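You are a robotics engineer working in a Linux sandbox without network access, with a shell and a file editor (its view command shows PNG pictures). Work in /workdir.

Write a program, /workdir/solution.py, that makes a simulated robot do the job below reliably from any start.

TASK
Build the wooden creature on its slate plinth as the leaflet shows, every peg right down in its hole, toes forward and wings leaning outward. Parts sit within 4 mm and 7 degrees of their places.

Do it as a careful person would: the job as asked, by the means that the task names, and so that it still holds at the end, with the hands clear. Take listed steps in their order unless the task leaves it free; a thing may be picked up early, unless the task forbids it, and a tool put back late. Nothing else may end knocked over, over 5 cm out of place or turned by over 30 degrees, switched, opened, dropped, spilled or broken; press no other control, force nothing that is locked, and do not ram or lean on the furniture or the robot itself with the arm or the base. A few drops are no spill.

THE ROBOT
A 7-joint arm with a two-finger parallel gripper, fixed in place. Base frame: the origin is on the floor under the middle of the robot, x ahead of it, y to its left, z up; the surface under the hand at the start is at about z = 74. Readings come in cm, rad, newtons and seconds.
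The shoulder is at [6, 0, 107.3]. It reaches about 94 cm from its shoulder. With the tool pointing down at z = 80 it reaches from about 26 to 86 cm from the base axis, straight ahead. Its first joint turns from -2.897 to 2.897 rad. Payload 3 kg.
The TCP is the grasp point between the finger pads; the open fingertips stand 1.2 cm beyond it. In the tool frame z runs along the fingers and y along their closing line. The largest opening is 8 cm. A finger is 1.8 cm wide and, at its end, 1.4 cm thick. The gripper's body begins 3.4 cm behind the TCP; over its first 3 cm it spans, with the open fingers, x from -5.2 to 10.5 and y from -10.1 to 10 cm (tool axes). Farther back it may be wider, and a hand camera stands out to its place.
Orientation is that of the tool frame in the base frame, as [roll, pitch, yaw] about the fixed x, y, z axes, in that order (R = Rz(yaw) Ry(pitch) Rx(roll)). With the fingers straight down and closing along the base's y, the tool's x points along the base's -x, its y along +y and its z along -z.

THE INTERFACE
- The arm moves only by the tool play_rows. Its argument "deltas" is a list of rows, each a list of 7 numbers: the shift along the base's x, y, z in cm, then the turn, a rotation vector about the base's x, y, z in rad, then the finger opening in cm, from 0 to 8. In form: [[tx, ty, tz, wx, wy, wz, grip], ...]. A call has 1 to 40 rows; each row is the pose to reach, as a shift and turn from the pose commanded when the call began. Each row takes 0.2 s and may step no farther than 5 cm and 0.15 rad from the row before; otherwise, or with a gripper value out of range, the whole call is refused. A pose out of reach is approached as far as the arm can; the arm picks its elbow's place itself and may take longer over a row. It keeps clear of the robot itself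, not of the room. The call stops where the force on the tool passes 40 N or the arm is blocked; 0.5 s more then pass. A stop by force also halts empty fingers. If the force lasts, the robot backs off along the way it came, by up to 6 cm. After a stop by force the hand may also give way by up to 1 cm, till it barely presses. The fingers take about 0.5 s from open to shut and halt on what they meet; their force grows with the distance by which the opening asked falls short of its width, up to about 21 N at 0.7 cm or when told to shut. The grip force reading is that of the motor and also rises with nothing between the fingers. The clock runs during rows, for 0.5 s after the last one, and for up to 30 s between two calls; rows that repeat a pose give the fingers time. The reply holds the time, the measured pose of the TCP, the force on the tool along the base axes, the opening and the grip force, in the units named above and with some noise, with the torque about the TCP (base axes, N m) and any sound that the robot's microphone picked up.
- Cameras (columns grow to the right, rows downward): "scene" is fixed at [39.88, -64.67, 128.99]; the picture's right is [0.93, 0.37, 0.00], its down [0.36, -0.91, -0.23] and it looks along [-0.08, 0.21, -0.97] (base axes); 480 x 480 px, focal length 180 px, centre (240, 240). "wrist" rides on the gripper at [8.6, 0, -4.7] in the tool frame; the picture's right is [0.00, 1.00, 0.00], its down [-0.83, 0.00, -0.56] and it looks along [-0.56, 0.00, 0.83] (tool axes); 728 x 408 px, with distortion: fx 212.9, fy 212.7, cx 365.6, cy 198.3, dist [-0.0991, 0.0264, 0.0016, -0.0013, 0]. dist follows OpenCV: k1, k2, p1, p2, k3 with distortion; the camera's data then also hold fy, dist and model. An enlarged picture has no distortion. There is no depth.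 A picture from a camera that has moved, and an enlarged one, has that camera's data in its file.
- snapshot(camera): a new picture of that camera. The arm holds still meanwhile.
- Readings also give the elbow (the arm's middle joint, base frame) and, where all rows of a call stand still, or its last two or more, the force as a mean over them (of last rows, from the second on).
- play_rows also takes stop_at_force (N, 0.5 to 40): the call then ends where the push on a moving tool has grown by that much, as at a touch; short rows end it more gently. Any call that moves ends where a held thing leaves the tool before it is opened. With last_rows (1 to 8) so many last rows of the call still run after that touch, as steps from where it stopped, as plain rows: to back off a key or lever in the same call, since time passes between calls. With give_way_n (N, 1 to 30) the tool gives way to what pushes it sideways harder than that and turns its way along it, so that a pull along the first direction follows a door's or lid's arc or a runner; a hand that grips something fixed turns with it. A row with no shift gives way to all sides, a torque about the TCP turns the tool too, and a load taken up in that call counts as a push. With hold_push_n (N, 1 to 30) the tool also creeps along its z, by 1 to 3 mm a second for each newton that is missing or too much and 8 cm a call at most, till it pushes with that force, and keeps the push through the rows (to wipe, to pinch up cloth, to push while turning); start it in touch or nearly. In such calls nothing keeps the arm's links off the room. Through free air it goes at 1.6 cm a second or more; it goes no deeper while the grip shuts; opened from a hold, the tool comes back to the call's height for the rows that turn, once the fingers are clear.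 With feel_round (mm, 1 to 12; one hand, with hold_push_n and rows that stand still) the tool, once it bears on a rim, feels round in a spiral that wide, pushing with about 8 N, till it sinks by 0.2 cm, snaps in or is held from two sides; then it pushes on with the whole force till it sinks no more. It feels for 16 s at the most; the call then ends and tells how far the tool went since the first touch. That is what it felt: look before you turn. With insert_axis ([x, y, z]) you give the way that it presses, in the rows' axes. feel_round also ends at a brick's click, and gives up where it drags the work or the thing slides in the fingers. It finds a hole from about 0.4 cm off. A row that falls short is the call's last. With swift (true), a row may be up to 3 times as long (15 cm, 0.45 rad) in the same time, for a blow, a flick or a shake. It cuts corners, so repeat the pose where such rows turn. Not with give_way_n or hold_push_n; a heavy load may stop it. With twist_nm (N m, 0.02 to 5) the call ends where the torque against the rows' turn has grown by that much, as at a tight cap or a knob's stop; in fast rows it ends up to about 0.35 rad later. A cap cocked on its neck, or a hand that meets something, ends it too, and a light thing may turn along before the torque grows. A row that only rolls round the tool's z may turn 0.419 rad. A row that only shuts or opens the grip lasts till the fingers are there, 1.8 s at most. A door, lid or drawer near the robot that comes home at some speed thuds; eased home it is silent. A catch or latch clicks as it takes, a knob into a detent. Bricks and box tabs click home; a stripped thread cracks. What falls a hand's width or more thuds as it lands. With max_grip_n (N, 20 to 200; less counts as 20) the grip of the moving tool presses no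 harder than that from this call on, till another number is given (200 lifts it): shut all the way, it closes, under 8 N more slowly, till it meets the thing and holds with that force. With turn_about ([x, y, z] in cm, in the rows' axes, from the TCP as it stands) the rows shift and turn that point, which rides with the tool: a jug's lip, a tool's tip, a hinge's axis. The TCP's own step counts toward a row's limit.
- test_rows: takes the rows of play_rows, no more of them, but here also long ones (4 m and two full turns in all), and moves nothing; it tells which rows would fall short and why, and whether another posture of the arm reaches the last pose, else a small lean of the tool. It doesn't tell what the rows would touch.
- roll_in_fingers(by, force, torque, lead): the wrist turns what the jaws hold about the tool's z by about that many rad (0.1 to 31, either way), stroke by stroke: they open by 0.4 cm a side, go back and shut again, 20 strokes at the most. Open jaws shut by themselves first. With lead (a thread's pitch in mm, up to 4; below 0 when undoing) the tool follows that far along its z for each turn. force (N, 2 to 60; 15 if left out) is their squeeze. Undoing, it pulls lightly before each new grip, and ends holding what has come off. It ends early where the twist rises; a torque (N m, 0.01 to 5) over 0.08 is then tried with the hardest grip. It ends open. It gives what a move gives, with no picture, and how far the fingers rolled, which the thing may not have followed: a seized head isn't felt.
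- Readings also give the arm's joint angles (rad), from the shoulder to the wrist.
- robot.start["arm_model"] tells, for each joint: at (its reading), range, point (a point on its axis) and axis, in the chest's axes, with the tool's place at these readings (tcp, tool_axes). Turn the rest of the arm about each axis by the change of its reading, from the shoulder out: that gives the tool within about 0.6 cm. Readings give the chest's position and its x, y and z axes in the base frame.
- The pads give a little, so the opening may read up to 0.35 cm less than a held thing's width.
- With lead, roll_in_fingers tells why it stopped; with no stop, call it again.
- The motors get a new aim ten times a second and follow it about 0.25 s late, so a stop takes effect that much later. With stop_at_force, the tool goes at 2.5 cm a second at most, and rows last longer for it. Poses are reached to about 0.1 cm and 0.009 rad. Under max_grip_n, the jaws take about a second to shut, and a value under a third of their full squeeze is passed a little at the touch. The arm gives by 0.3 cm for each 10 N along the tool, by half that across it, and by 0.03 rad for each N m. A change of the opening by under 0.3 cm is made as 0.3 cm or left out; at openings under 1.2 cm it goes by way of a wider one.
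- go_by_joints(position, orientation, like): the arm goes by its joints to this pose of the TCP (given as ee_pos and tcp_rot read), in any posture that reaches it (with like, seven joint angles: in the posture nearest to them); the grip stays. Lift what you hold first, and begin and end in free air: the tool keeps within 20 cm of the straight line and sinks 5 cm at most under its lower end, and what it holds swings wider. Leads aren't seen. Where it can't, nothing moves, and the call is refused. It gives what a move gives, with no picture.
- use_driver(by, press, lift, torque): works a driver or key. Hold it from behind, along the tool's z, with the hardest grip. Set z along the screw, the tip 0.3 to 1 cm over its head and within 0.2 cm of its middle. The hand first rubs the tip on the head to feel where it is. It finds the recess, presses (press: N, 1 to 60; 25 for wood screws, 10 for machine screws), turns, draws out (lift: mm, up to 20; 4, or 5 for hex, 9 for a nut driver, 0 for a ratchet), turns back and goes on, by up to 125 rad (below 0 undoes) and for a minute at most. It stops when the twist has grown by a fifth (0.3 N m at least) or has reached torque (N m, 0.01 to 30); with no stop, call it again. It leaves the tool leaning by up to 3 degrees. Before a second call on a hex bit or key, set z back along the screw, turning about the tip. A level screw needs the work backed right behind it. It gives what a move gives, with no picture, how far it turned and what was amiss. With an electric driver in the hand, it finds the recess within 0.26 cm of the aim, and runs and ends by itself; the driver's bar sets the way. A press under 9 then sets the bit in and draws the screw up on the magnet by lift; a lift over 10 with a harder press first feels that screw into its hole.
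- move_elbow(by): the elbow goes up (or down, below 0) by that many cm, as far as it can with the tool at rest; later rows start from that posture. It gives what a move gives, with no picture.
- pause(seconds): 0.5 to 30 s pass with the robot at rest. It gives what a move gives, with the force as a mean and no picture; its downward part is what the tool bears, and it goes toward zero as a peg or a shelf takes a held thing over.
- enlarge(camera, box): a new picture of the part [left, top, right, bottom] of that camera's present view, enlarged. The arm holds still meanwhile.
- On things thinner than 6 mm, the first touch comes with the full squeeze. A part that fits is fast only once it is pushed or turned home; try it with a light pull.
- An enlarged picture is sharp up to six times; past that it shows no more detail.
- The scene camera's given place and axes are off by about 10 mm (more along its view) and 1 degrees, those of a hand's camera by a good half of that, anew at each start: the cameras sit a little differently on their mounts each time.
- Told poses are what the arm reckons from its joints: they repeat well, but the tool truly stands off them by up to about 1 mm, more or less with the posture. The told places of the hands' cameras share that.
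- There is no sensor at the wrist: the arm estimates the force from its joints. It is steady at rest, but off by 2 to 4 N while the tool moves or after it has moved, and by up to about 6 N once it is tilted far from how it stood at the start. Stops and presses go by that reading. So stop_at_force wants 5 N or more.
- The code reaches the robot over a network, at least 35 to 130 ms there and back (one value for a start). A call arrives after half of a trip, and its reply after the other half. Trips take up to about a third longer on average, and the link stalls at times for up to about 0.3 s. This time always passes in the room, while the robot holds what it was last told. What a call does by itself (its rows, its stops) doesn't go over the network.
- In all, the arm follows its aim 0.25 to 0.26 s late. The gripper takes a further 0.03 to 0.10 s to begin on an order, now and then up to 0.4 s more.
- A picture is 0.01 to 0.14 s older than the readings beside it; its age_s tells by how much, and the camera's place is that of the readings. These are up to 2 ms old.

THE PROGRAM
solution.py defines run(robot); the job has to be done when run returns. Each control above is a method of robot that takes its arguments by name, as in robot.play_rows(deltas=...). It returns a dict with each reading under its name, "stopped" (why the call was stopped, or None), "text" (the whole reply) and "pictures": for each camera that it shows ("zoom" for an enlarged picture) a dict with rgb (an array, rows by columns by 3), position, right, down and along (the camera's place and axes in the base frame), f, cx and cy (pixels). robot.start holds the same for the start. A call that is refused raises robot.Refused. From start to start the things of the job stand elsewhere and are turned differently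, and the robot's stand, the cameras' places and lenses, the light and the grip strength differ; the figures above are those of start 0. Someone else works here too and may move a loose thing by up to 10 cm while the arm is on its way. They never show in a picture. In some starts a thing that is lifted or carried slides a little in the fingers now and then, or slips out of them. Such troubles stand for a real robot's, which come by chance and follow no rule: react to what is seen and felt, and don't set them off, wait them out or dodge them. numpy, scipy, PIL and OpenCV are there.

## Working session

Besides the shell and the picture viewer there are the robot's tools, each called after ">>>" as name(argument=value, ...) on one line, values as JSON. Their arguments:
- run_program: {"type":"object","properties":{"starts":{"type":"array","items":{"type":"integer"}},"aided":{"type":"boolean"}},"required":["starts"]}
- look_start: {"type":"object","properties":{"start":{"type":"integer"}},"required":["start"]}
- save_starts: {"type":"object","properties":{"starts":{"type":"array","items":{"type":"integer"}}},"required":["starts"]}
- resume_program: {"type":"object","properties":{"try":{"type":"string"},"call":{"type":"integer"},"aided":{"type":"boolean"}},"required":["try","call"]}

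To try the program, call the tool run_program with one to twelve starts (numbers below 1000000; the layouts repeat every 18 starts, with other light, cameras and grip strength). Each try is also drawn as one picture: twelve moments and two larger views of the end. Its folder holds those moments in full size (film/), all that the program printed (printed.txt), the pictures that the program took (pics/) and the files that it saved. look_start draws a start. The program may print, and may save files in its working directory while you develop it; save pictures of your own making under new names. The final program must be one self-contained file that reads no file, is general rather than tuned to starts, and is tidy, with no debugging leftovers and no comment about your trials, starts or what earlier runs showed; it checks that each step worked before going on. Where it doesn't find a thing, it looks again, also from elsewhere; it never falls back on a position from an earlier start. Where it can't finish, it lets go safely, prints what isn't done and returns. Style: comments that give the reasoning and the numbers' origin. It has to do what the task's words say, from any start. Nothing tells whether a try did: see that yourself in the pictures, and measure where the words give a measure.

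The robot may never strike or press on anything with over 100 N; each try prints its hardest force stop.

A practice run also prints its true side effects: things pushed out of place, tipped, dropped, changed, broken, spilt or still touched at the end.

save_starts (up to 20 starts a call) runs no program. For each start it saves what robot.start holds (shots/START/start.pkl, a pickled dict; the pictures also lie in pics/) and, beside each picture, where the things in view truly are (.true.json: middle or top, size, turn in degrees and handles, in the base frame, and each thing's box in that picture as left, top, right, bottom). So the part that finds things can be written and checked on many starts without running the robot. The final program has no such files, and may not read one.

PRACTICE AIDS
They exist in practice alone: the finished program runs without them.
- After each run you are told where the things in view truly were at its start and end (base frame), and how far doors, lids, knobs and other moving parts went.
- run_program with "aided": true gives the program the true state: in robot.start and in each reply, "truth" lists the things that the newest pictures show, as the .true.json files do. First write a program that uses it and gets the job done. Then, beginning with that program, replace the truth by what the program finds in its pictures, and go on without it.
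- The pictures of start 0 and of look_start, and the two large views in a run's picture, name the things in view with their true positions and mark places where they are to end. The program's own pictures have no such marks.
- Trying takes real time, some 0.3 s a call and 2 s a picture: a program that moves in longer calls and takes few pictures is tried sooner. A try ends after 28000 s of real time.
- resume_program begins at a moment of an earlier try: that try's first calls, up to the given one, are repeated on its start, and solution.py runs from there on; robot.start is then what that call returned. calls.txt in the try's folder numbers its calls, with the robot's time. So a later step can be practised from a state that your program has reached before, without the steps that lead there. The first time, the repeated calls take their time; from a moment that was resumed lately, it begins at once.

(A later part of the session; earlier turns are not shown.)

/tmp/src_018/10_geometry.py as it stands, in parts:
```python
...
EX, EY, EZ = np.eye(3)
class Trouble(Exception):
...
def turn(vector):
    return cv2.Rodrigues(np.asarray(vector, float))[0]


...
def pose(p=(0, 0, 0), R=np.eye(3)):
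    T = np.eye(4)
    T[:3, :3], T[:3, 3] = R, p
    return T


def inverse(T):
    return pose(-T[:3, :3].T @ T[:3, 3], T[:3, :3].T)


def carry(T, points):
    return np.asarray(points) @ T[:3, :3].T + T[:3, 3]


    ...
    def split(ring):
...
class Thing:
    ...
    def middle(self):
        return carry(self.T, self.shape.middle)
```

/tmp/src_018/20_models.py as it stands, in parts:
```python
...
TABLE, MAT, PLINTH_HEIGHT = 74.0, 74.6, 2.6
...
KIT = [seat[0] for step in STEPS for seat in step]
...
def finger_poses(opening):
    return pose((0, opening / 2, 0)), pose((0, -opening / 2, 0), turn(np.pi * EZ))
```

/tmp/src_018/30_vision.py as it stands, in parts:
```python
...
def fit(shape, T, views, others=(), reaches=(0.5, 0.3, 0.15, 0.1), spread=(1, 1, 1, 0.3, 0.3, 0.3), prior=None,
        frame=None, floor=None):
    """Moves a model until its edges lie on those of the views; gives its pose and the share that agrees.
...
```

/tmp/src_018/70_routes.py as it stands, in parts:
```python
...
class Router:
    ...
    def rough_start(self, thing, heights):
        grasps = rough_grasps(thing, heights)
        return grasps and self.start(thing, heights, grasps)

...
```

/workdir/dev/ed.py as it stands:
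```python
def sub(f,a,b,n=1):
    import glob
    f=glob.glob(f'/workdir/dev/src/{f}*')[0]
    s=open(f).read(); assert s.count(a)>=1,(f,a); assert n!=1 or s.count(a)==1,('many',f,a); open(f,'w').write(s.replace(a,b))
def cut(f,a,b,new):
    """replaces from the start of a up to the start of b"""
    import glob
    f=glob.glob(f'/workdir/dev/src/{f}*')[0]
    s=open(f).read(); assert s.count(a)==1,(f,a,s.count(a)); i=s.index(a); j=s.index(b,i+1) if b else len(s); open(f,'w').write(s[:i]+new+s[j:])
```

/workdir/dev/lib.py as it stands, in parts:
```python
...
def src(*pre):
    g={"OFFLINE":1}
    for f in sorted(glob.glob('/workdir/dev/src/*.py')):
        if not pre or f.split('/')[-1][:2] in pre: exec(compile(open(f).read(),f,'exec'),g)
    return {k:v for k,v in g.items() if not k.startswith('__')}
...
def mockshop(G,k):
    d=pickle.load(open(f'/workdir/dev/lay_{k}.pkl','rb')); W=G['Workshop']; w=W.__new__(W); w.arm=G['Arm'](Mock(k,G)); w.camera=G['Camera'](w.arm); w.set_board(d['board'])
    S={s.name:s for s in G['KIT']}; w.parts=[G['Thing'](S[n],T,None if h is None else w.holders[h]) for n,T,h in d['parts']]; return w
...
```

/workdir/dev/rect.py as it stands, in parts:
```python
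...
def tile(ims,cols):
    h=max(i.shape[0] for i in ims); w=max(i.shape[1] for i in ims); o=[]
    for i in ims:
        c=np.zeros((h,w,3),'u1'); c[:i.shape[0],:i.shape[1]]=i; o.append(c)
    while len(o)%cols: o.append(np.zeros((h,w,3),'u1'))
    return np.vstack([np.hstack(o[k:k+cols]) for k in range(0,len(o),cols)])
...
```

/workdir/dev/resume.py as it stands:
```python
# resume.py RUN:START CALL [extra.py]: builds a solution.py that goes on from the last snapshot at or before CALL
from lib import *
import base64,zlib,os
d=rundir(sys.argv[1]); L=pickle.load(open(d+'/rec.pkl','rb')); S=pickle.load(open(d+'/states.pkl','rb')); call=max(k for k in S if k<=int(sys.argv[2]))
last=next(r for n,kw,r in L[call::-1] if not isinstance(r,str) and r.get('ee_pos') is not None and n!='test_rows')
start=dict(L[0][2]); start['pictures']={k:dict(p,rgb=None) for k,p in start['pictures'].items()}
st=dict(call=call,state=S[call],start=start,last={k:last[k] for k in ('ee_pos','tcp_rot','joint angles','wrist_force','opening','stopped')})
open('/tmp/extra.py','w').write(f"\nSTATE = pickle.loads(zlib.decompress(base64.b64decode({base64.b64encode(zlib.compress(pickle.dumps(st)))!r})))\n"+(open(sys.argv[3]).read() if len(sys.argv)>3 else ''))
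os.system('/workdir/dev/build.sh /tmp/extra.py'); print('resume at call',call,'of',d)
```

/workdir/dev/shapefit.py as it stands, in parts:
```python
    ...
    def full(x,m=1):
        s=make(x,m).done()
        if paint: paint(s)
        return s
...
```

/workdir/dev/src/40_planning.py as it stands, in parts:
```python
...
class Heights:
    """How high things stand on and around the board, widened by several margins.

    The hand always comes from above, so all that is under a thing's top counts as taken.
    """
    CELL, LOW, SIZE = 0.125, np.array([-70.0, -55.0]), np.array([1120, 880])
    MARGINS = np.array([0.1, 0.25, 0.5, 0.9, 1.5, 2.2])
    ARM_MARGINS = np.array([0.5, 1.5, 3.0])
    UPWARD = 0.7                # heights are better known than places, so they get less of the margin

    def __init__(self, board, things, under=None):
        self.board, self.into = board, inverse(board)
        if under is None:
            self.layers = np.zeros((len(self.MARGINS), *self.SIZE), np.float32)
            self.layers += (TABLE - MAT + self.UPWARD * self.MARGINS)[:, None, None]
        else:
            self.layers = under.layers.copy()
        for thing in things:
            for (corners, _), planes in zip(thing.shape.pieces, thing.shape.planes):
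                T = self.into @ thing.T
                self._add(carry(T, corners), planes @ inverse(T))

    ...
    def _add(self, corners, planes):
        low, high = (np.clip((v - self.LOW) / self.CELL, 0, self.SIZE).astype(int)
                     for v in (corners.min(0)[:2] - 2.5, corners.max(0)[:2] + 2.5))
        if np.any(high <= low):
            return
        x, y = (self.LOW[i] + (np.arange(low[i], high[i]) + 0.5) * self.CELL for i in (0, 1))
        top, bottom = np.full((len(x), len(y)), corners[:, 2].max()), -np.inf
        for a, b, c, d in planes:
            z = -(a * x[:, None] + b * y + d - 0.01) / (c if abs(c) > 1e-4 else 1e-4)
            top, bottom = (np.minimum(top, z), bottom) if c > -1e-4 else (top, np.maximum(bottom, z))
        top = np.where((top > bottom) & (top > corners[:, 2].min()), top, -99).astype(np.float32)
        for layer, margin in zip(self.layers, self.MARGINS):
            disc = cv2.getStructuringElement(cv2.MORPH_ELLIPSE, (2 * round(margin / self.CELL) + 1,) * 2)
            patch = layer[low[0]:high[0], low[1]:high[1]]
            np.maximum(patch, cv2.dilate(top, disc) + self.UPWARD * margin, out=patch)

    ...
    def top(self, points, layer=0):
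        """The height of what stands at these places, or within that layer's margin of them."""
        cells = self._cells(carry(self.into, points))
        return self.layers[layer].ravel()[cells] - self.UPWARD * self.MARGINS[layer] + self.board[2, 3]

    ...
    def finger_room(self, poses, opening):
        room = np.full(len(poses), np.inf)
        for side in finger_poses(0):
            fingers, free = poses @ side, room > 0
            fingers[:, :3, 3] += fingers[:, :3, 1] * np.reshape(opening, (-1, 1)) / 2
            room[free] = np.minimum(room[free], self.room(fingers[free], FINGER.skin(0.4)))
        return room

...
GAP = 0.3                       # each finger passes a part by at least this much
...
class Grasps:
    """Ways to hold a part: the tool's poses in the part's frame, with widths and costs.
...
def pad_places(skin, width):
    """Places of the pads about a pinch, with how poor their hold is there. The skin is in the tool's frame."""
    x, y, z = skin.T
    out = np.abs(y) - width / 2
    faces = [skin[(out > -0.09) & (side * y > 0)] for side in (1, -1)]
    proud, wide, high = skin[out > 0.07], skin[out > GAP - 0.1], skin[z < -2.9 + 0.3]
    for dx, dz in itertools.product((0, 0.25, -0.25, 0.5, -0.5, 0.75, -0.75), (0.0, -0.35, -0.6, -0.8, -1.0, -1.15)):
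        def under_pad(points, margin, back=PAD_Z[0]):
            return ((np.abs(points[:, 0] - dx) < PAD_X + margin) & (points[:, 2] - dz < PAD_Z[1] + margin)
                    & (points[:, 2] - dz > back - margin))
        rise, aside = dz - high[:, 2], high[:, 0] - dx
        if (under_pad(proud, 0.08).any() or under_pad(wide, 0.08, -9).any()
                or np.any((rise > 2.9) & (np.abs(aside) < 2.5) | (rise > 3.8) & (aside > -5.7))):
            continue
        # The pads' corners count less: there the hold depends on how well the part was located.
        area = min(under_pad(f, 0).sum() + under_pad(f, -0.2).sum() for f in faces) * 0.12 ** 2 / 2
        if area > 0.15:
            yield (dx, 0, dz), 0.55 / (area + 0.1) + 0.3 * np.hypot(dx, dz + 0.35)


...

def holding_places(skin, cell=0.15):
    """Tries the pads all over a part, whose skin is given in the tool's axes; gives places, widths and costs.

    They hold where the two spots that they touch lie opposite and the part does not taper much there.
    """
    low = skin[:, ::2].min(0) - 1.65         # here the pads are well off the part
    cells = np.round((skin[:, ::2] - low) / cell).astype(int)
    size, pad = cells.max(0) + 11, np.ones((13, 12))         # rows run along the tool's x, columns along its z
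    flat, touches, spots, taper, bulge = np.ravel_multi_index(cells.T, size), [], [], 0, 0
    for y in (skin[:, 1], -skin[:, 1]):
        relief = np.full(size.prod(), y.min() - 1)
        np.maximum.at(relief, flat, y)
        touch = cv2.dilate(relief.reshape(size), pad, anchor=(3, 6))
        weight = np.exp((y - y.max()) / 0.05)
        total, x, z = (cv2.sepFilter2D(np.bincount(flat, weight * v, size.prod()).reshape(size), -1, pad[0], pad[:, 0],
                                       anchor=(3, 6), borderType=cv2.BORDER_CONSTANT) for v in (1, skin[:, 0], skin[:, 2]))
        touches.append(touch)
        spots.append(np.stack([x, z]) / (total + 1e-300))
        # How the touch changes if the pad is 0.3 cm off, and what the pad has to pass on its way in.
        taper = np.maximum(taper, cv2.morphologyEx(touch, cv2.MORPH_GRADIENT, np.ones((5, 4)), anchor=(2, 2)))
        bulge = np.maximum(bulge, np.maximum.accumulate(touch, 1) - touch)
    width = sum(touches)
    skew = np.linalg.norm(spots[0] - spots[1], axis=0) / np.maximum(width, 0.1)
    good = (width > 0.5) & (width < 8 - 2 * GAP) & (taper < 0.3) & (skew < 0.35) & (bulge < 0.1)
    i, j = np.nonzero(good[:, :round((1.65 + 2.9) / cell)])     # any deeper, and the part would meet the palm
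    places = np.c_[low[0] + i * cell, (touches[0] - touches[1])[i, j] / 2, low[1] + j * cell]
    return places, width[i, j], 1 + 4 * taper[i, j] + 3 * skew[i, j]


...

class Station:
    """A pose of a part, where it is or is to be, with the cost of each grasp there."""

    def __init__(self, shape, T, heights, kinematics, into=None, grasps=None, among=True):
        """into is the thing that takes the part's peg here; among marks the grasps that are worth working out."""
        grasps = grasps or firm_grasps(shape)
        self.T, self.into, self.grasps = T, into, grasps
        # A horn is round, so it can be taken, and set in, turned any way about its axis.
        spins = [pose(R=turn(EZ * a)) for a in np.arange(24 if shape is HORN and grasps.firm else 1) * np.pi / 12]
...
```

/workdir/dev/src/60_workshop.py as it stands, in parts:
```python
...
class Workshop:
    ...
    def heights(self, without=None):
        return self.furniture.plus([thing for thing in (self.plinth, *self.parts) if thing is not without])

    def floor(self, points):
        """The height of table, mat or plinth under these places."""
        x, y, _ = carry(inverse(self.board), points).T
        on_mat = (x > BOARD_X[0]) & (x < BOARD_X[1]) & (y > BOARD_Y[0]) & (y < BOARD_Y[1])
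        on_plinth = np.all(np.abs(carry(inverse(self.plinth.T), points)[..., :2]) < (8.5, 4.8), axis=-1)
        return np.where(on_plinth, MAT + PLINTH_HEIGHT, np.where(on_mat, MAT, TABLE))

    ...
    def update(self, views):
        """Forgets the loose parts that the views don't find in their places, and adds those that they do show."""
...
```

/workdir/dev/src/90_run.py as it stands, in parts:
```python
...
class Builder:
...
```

```bash
cd /workdir/dev
python - <<'EOF'
from ed import *
sub('40',"""    UPWARD = 0.7                # heights are better known than places, so they get less of the margin
""","""    RISES = np.array([0.05, 0.07, 0.35, 0.63, 1.05, 1.54])      # heights are better known than places
""")
sub('40',"(TABLE - MAT + self.UPWARD * self.MARGINS)[:, None, None]","(TABLE - MAT + self.RISES)[:, None, None]")
sub('40',"for layer, margin in zip(self.layers, self.MARGINS):","for layer, margin, rise in zip(self.layers, self.MARGINS, self.RISES):")
sub('40',"cv2.dilate(top, disc) + self.UPWARD * margin","cv2.dilate(top, disc) + rise")
sub('40',"- self.UPWARD * self.MARGINS[layer]","- self.RISES[layer]")
sub('40',"(0.0, -0.35, -0.6, -0.8, -1.0, -1.15)):","(0, -0.35, -0.6, -0.75, -0.9, -1.05)):")
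cut('40',"def holding_places(","class Station:",'''def holding_places(skin, cell=0.1):
    """Tries the pads all over a part, whose skin is given in the tool's axes; gives places, widths and costs.

    They hold where the two spots that they touch lie opposite, the part does not taper much there,
    and it lies well within the pads: with less than 0.35 cm of overlap, they ride up over its edge.
    """
    low = skin[:, ::2].min(0) - 1.3
    cells = np.round((skin[:, ::2] - low) / cell).astype(int)
    size, pad = cells.max(0) + 14, np.ones((19, 18))        # rows run along the tool's x, columns along its z
    flat, touches, spots, taper, bulge, shallow = np.ravel_multi_index(cells.T, size), [], [], 0, 0, False
    for y in (skin[:, 1], -skin[:, 1]):
        relief = np.full(size.prod(), y.min() - 1)
        np.maximum.at(relief, flat, y)
        relief = np.float32(relief.reshape(size))
        touch = cv2.dilate(relief, pad, anchor=(5, 9))
        weight = np.exp((y - y.max()) / 0.05)
        total, x, z = (cv2.sepFilter2D(np.bincount(flat, weight * v, size.prod()).reshape(size), -1, pad[0], pad[:, 0],
                                       anchor=(5, 9), borderType=cv2.BORDER_CONSTANT) for v in (1, skin[:, 0], skin[:, 2]))
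        touches.append(touch)
        spots.append(np.stack([x, z]) / (total + 1e-300))
        # How the touch changes if the pad is 0.3 cm off, and what the pad has to pass on its way in.
        taper = np.maximum(taper, cv2.morphologyEx(touch, cv2.MORPH_GRADIENT, np.ones((7, 5))))
        bulge = np.maximum(bulge, np.maximum.accumulate(touch, 1) - touch)
        shallow = shallow | np.array([touch - cv2.dilate(relief, pad[2:-2, :-short], anchor=(5, 7)) > 0.2 for short in (4, 5, 7)])
    width = sum(touches)
    skew = np.linalg.norm(spots[0] - spots[1], axis=0) / np.maximum(width, 0.1)
    good = (width > 0.5) & (width < 8 - 2 * GAP) & (taper < 0.35) & (skew < 0.35) & (bulge < 0.1) & ~shallow[0]
    i, j = np.nonzero(good[:, :round((1.3 + 2.9) / cell)])  # any deeper, and the part would meet the palm
    places = np.c_[low[0] + i * cell, (touches[0] - touches[1])[i, j] / 2, low[1] + j * cell]
    return places, width[i, j], 0.8 + 4 * taper[i, j] + 3 * skew[i, j] + 0.4 * shallow[1:, i, j].sum(0)


@functools.lru_cache(maxsize=6)
def rough_holds(shape, axes):
    """For each attitude of the hand, its holding places about the centre of mass of a part with these axes."""
    skin, holds = (shape.skin(0.1) - shape.centre_of_mass) @ np.reshape(axes, (3, 3)).T, []
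    for yaw, roll, pitch in itertools.product(np.arange(24) * np.pi / 24, np.arange(-3, 4) * 0.17, np.arange(-4, 5) * 0.2):
        R = turn(yaw * EZ) @ turn(roll * EX) @ turn(pitch * EY + np.pi * EY)
        places, widths, costs = holding_places(skin @ R)
        some = np.round(places[:, 0] / 0.1) % 2 == 0        # across the fingers, every other one will do
        holds.append((R, places[some], widths[some], costs[some] + 0.1 * np.abs(places[some, 0])))
    return holds


def rough_grasps(thing, heights):
    """Ways to lift a part out of a tight place: for each attitude of the hand, the best few that the fingers fit."""
    centre, found = carry(thing.T, thing.shape.centre_of_mass), []
    for way, (R, places, widths, costs) in enumerate(rough_holds(thing.shape, tuple(thing.T[:3, :3].ravel()))):
        tools = np.tile(pose(R=R), (len(places), 1, 1))
        tools[:, :3, 3] = centre + places @ R.T
        room = heights.finger_room(tools, widths + 2 * GAP)
        order = np.argsort(costs + 0.1 / np.maximum(room, 0.01))
        order = order[room[order] > 0]
        # One for each 1.5 cm along the part and each 0.6 cm of depth.
        for k in order[np.unique(np.floor(places[order][:, ::2] / (1.5, 0.6)), axis=0, return_index=True)[1]]:
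            found += [(inverse(thing.T) @ tools[k] @ flip, widths[k], costs[k], (-1, way, side))
                      for side, flip in enumerate(finger_poses(0))]
    return Grasps(found, False) if found else None


''')
EOF
cat > rg.py <<'EOF'
# rg.py "K:name"...: best rough grasp of each such part when its turn comes
from lib import *
import time
G=src(); globals().update(G)
for a in sys.argv[1:]:
    k,name=a.split(':'); w=mockshop(G,int(k)); B=Builder(w); R=B.router; parts=list(w.parts)
    for t in parts:
        if not t.shape.name.endswith(name): continue
        w.parts=[p for p in parts if KIT.index(p.shape)>=KIT.index(t.shape)]
        t0=time.time(); H=w.heights(without=t); here=R.rough_start(t,H); t1=time.time()-t0
        f=R.start(t,H); fc=f.costs+f.grasps.costs
        if here is None: print(k,t.shape.name,'none'); continue
        c=here.costs+here.grasps.costs; j=c.argmin(); T=here.tools[j]
        print(k,t.shape.name,'r%.0f'%np.linalg.norm(t.middle[:2]-(6,0)),'firm %.1f'%fc.min(),'| n',len(c),np.isfinite(c).sum(),'best %.1f g%.1f w%.1f tilt %.0f roll %.2f'%(c[j],here.grasps.costs[j],here.grasps.widths[j],np.degrees(np.arccos(-T[2,2].clip(-1,1))),T[2,1]),here.grasps.poses[j][:3,3].round(1),'%.1fs'%t1,flush=True)
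EOF
export OMP_NUM_THREADS=1; (python rg.py 1:wing 8:horn 1:horn "1:front leg" 13:wing 4:wing 17:wing 0:wing 2:wing 3:wing > /tmp/a.txt 2>&1 &); python rg.py 5:wing 6:wing 7:wing 8:wing 9:wing 12:wing 14:wing 15:wing 16:wing; sleep 20; cat /tmp/a.txt
```

```text
5 left wing r80 firm 2.7 | n 1036 302 best 1.8 g1.4 w2.6 tilt 23 roll -0.00 [-0.  -1.   0.2] 3.5s
5 right wing r78 firm 3.4 | n 580 223 best 1.8 g1.4 w4.3 tilt 0 roll 0.00 [-1.3 -0.2  4.4] 3.5s
6 left wing r80 firm 3.2 | n 1174 205 best 1.5 g1.0 w4.3 tilt 23 roll -0.00 [-1.1  0.1  4. ] 3.5s
6 right wing r82 firm inf | n 1434 32 best 3.1 g2.1 w3.2 tilt 46 roll 0.00 [-4.2 -3.1  6.1] 3.4s
7 left wing r72 firm 2.6 | n 674 379 best 1.4 g1.0 w4.3 tilt 0 roll 0.00 [-1.2  0.4  4.1] 3.4s
7 right wing r64 firm 2.2 | n 750 561 best 1.3 g0.9 w4.3 tilt 0 roll -0.00 [-1.1 -0.4  4. ] 3.4s
8 left wing r75 firm 2.2 | n 840 225 best 1.8 g1.4 w4.3 tilt 0 roll -0.00 [-1.2  0.2  4.2] 3.3s
8 right wing r79 firm 1.6 | n 6920 2288 best 1.1 g1.0 w4.3 tilt 11 roll 0.00 [-1.2 -1.8  3.7] 4.6s
9 left wing r74 firm 1.4 | n 8340 3723 best 1.1 g0.9 w4.3 tilt 10 roll -0.17 [-1.1  0.4  3.9] 4.9s
9 right wing r71 firm 1.7 | n 3202 1898 best 1.3 g1.0 w4.3 tilt 10 roll -0.17 [-1.2 -2.   3.7] 4.0s
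12 left wing r72 firm 1.7 | n 740 471 best 1.5 g1.1 w4.3 tilt 0 roll 0.00 [-1.1  0.2  3.8] 3.5s
12 right wing r81 firm inf | n 2154 35 best 2.7 g2.3 w3.2 tilt 0 roll -0.00 [-5.3 -2.6  6.1] 3.7s
14 left wing r62 firm 1.5 | n 3758 2545 best 1.5 g1.3 w4.2 tilt 0 roll -0.00 [-1.1  0.5  3.6] 4.1s
14 right wing r80 firm inf | n 440 114 best 2.3 g1.7 w4.7 tilt 11 roll 0.00 [-2.5 -2.4  4.9] 3.6s
15 right wing r62 firm 2.9 | n 436 277 best 1.9 g1.3 w1.8 tilt 34 roll -0.00 [-0.  -1.  -1.7] 3.4s
15 left wing r81 firm inf | n 1180 205 best 2.1 g1.5 w4.3 tilt 34 roll 0.00 [-1.1 -0.2  4.1] 3.5s
16 left wing r76 firm 1.4 | n 5768 2557 best 1.1 g1.1 w4.2 tilt 0 roll -0.00 [-1.2  0.2  4. ] 4.4s
16 right wing r74 firm 1.5 | n 5212 2537 best 1.1 g1.0 w4.3 tilt 0 roll 0.00 [-1.1 -0.5  3.8] 4.3s
1 left wing r66 firm 2.0 | n 740 531 best 1.5 g1.1 w4.3 tilt 0 roll 0.00 [-1.   0.3  3.6] 3.6s
1 right wing r83 firm inf | n 466 0 best inf g3.6 w2.8 tilt 46 roll 0.00 [-0.2 -1.2 -1. ] 3.6s
8 horn r69 firm 1.0 | n 2608 1617 best 1.2 g1.1 w1.5 tilt 11 roll 0.00 [-0.2  1.  -0.5] 2.5s
8 horn r86 firm inf | n 3660 76 best 1.5 g1.0 w4.8 tilt 34 roll 0.00 [-0.   1.   1.2] 2.1s
1 horn r88 firm inf | n 3400 7 best 3.6 g1.6 w4.8 tilt 34 roll 0.00 [-0.4  0.8  1.1] 2.2s
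1 horn r47 firm 0.9 | n 2090 1457 best 1.1 g0.9 w1.5 tilt 0 roll 0.00 [-0.2  0.9  1. ] 2.2s
1 front leg r64 firm 1.7 | n 4888 1479 best 1.1 g0.9 w6.9 tilt 0 roll -0.00 [-0.1 -0.9  2.2] 3.7s
1 front leg r87 firm inf | n 5858 59 best 2.5 g1.8 w6.0 tilt 34 roll 0.00 [ 1.1 -1.2  3. ] 3.4s
13 right wing r78 firm 2.4 | n 824 188 best 2.3 g1.8 w2.6 tilt 23 roll 0.00 [-0.  -1.1 -0.4] 3.5s
13 left wing r70 firm 1.8 | n 4090 2960 best 1.1 g1.0 w4.7 tilt 0 roll -0.00 [-1.1  0.8  4.7] 4.4s
4 left wing r83 firm inf | n 732 97 best 2.7 g2.3 w3.1 tilt 11 roll -0.00 [-5.1  1.1  6.6] 3.7s
4 right wing r78 firm 2.1 | n 972 328 best 1.9 g1.6 w1.8 tilt 0 roll -0.00 [ 0.  -0.6 -2.2] 3.6s
17 left wing r68 firm 1.7 | n 996 671 best 1.4 g1.0 w4.3 tilt 0 roll -0.00 [-1.2  0.4  4.1] 3.6s
17 right wing r88 firm inf | n 2362 49 best 2.5 g1.5 w4.3 tilt 34 roll 0.00 [-1.3 -2.1  3.7] 3.8s
0 right wing r80 firm 3.3 | n 1632 301 best 1.7 g1.2 w1.8 tilt 34 roll 0.00 [-0.  -1.2 -1.6] 3.8s
0 left wing r73 firm 2.3 | n 704 409 best 1.4 g1.0 w4.3 tilt 0 roll -0.00 [-1.2  0.3  4.1] 3.6s
2 right wing r81 firm 2.4 | n 680 92 best 2.0 g1.5 w1.9 tilt 23 roll -0.00 [-0.  -1.  -1.5] 3.5s
2 left wing r75 firm 2.2 | n 1210 344 best 2.2 g1.8 w4.7 tilt 11 roll 0.00 [-1.5  0.3  5.1] 3.6s
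3 right wing r68 firm 1.7 | n 1822 1276 best 1.2 g1.0 w4.3 tilt 0 roll -0.00 [-1.2 -1.8  3.8] 3.8s
3 left wing r70 firm 2.6 | n 682 253 best 2.4 g2.0 w4.9 tilt 11 roll -0.00 [-2.4  0.6  6.3] 3.4s
```

```bash
cd /workdir; wc -l dev/src/*.py; cat dev/build.sh
```

```text
   256 dev/src/10_geometry.py
   184 dev/src/20_models.py
   384 dev/src/30_vision.py
   348 dev/src/40_planning.py
   278 dev/src/50_arm.py
   207 dev/src/60_workshop.py
   149 dev/src/70_routes.py
   175 dev/src/80_handling.py
   164 dev/src/90_run.py
  2145 total
#!/bin/bash
# build.sh [final|extra.py]
cd /workdir
if [ "$1" = final ]; then cat dev/src/*.py | grep -v '# DEV$' | cat -s | python -c "
import sys,re; s=sys.stdin.read(); s=re.sub(r'\n+(?=(class |def |# -----|@))(?<!\n\n\n)',lambda m:'\n\n\n' if len(m.group(0))>1 else m.group(0),s); s=re.sub(r'(# -{20,} .*)\n+',r'\1\n\n',s); sys.stdout.write(s)" > solution.py
else cat dev/src/*.py dev/recorder.py > solution.py; [ -n "$1" ] && cat "$1" >> solution.py; fi
python -c "import ast;ast.parse(open('solution.py').read())" && wc -l solution.py
```

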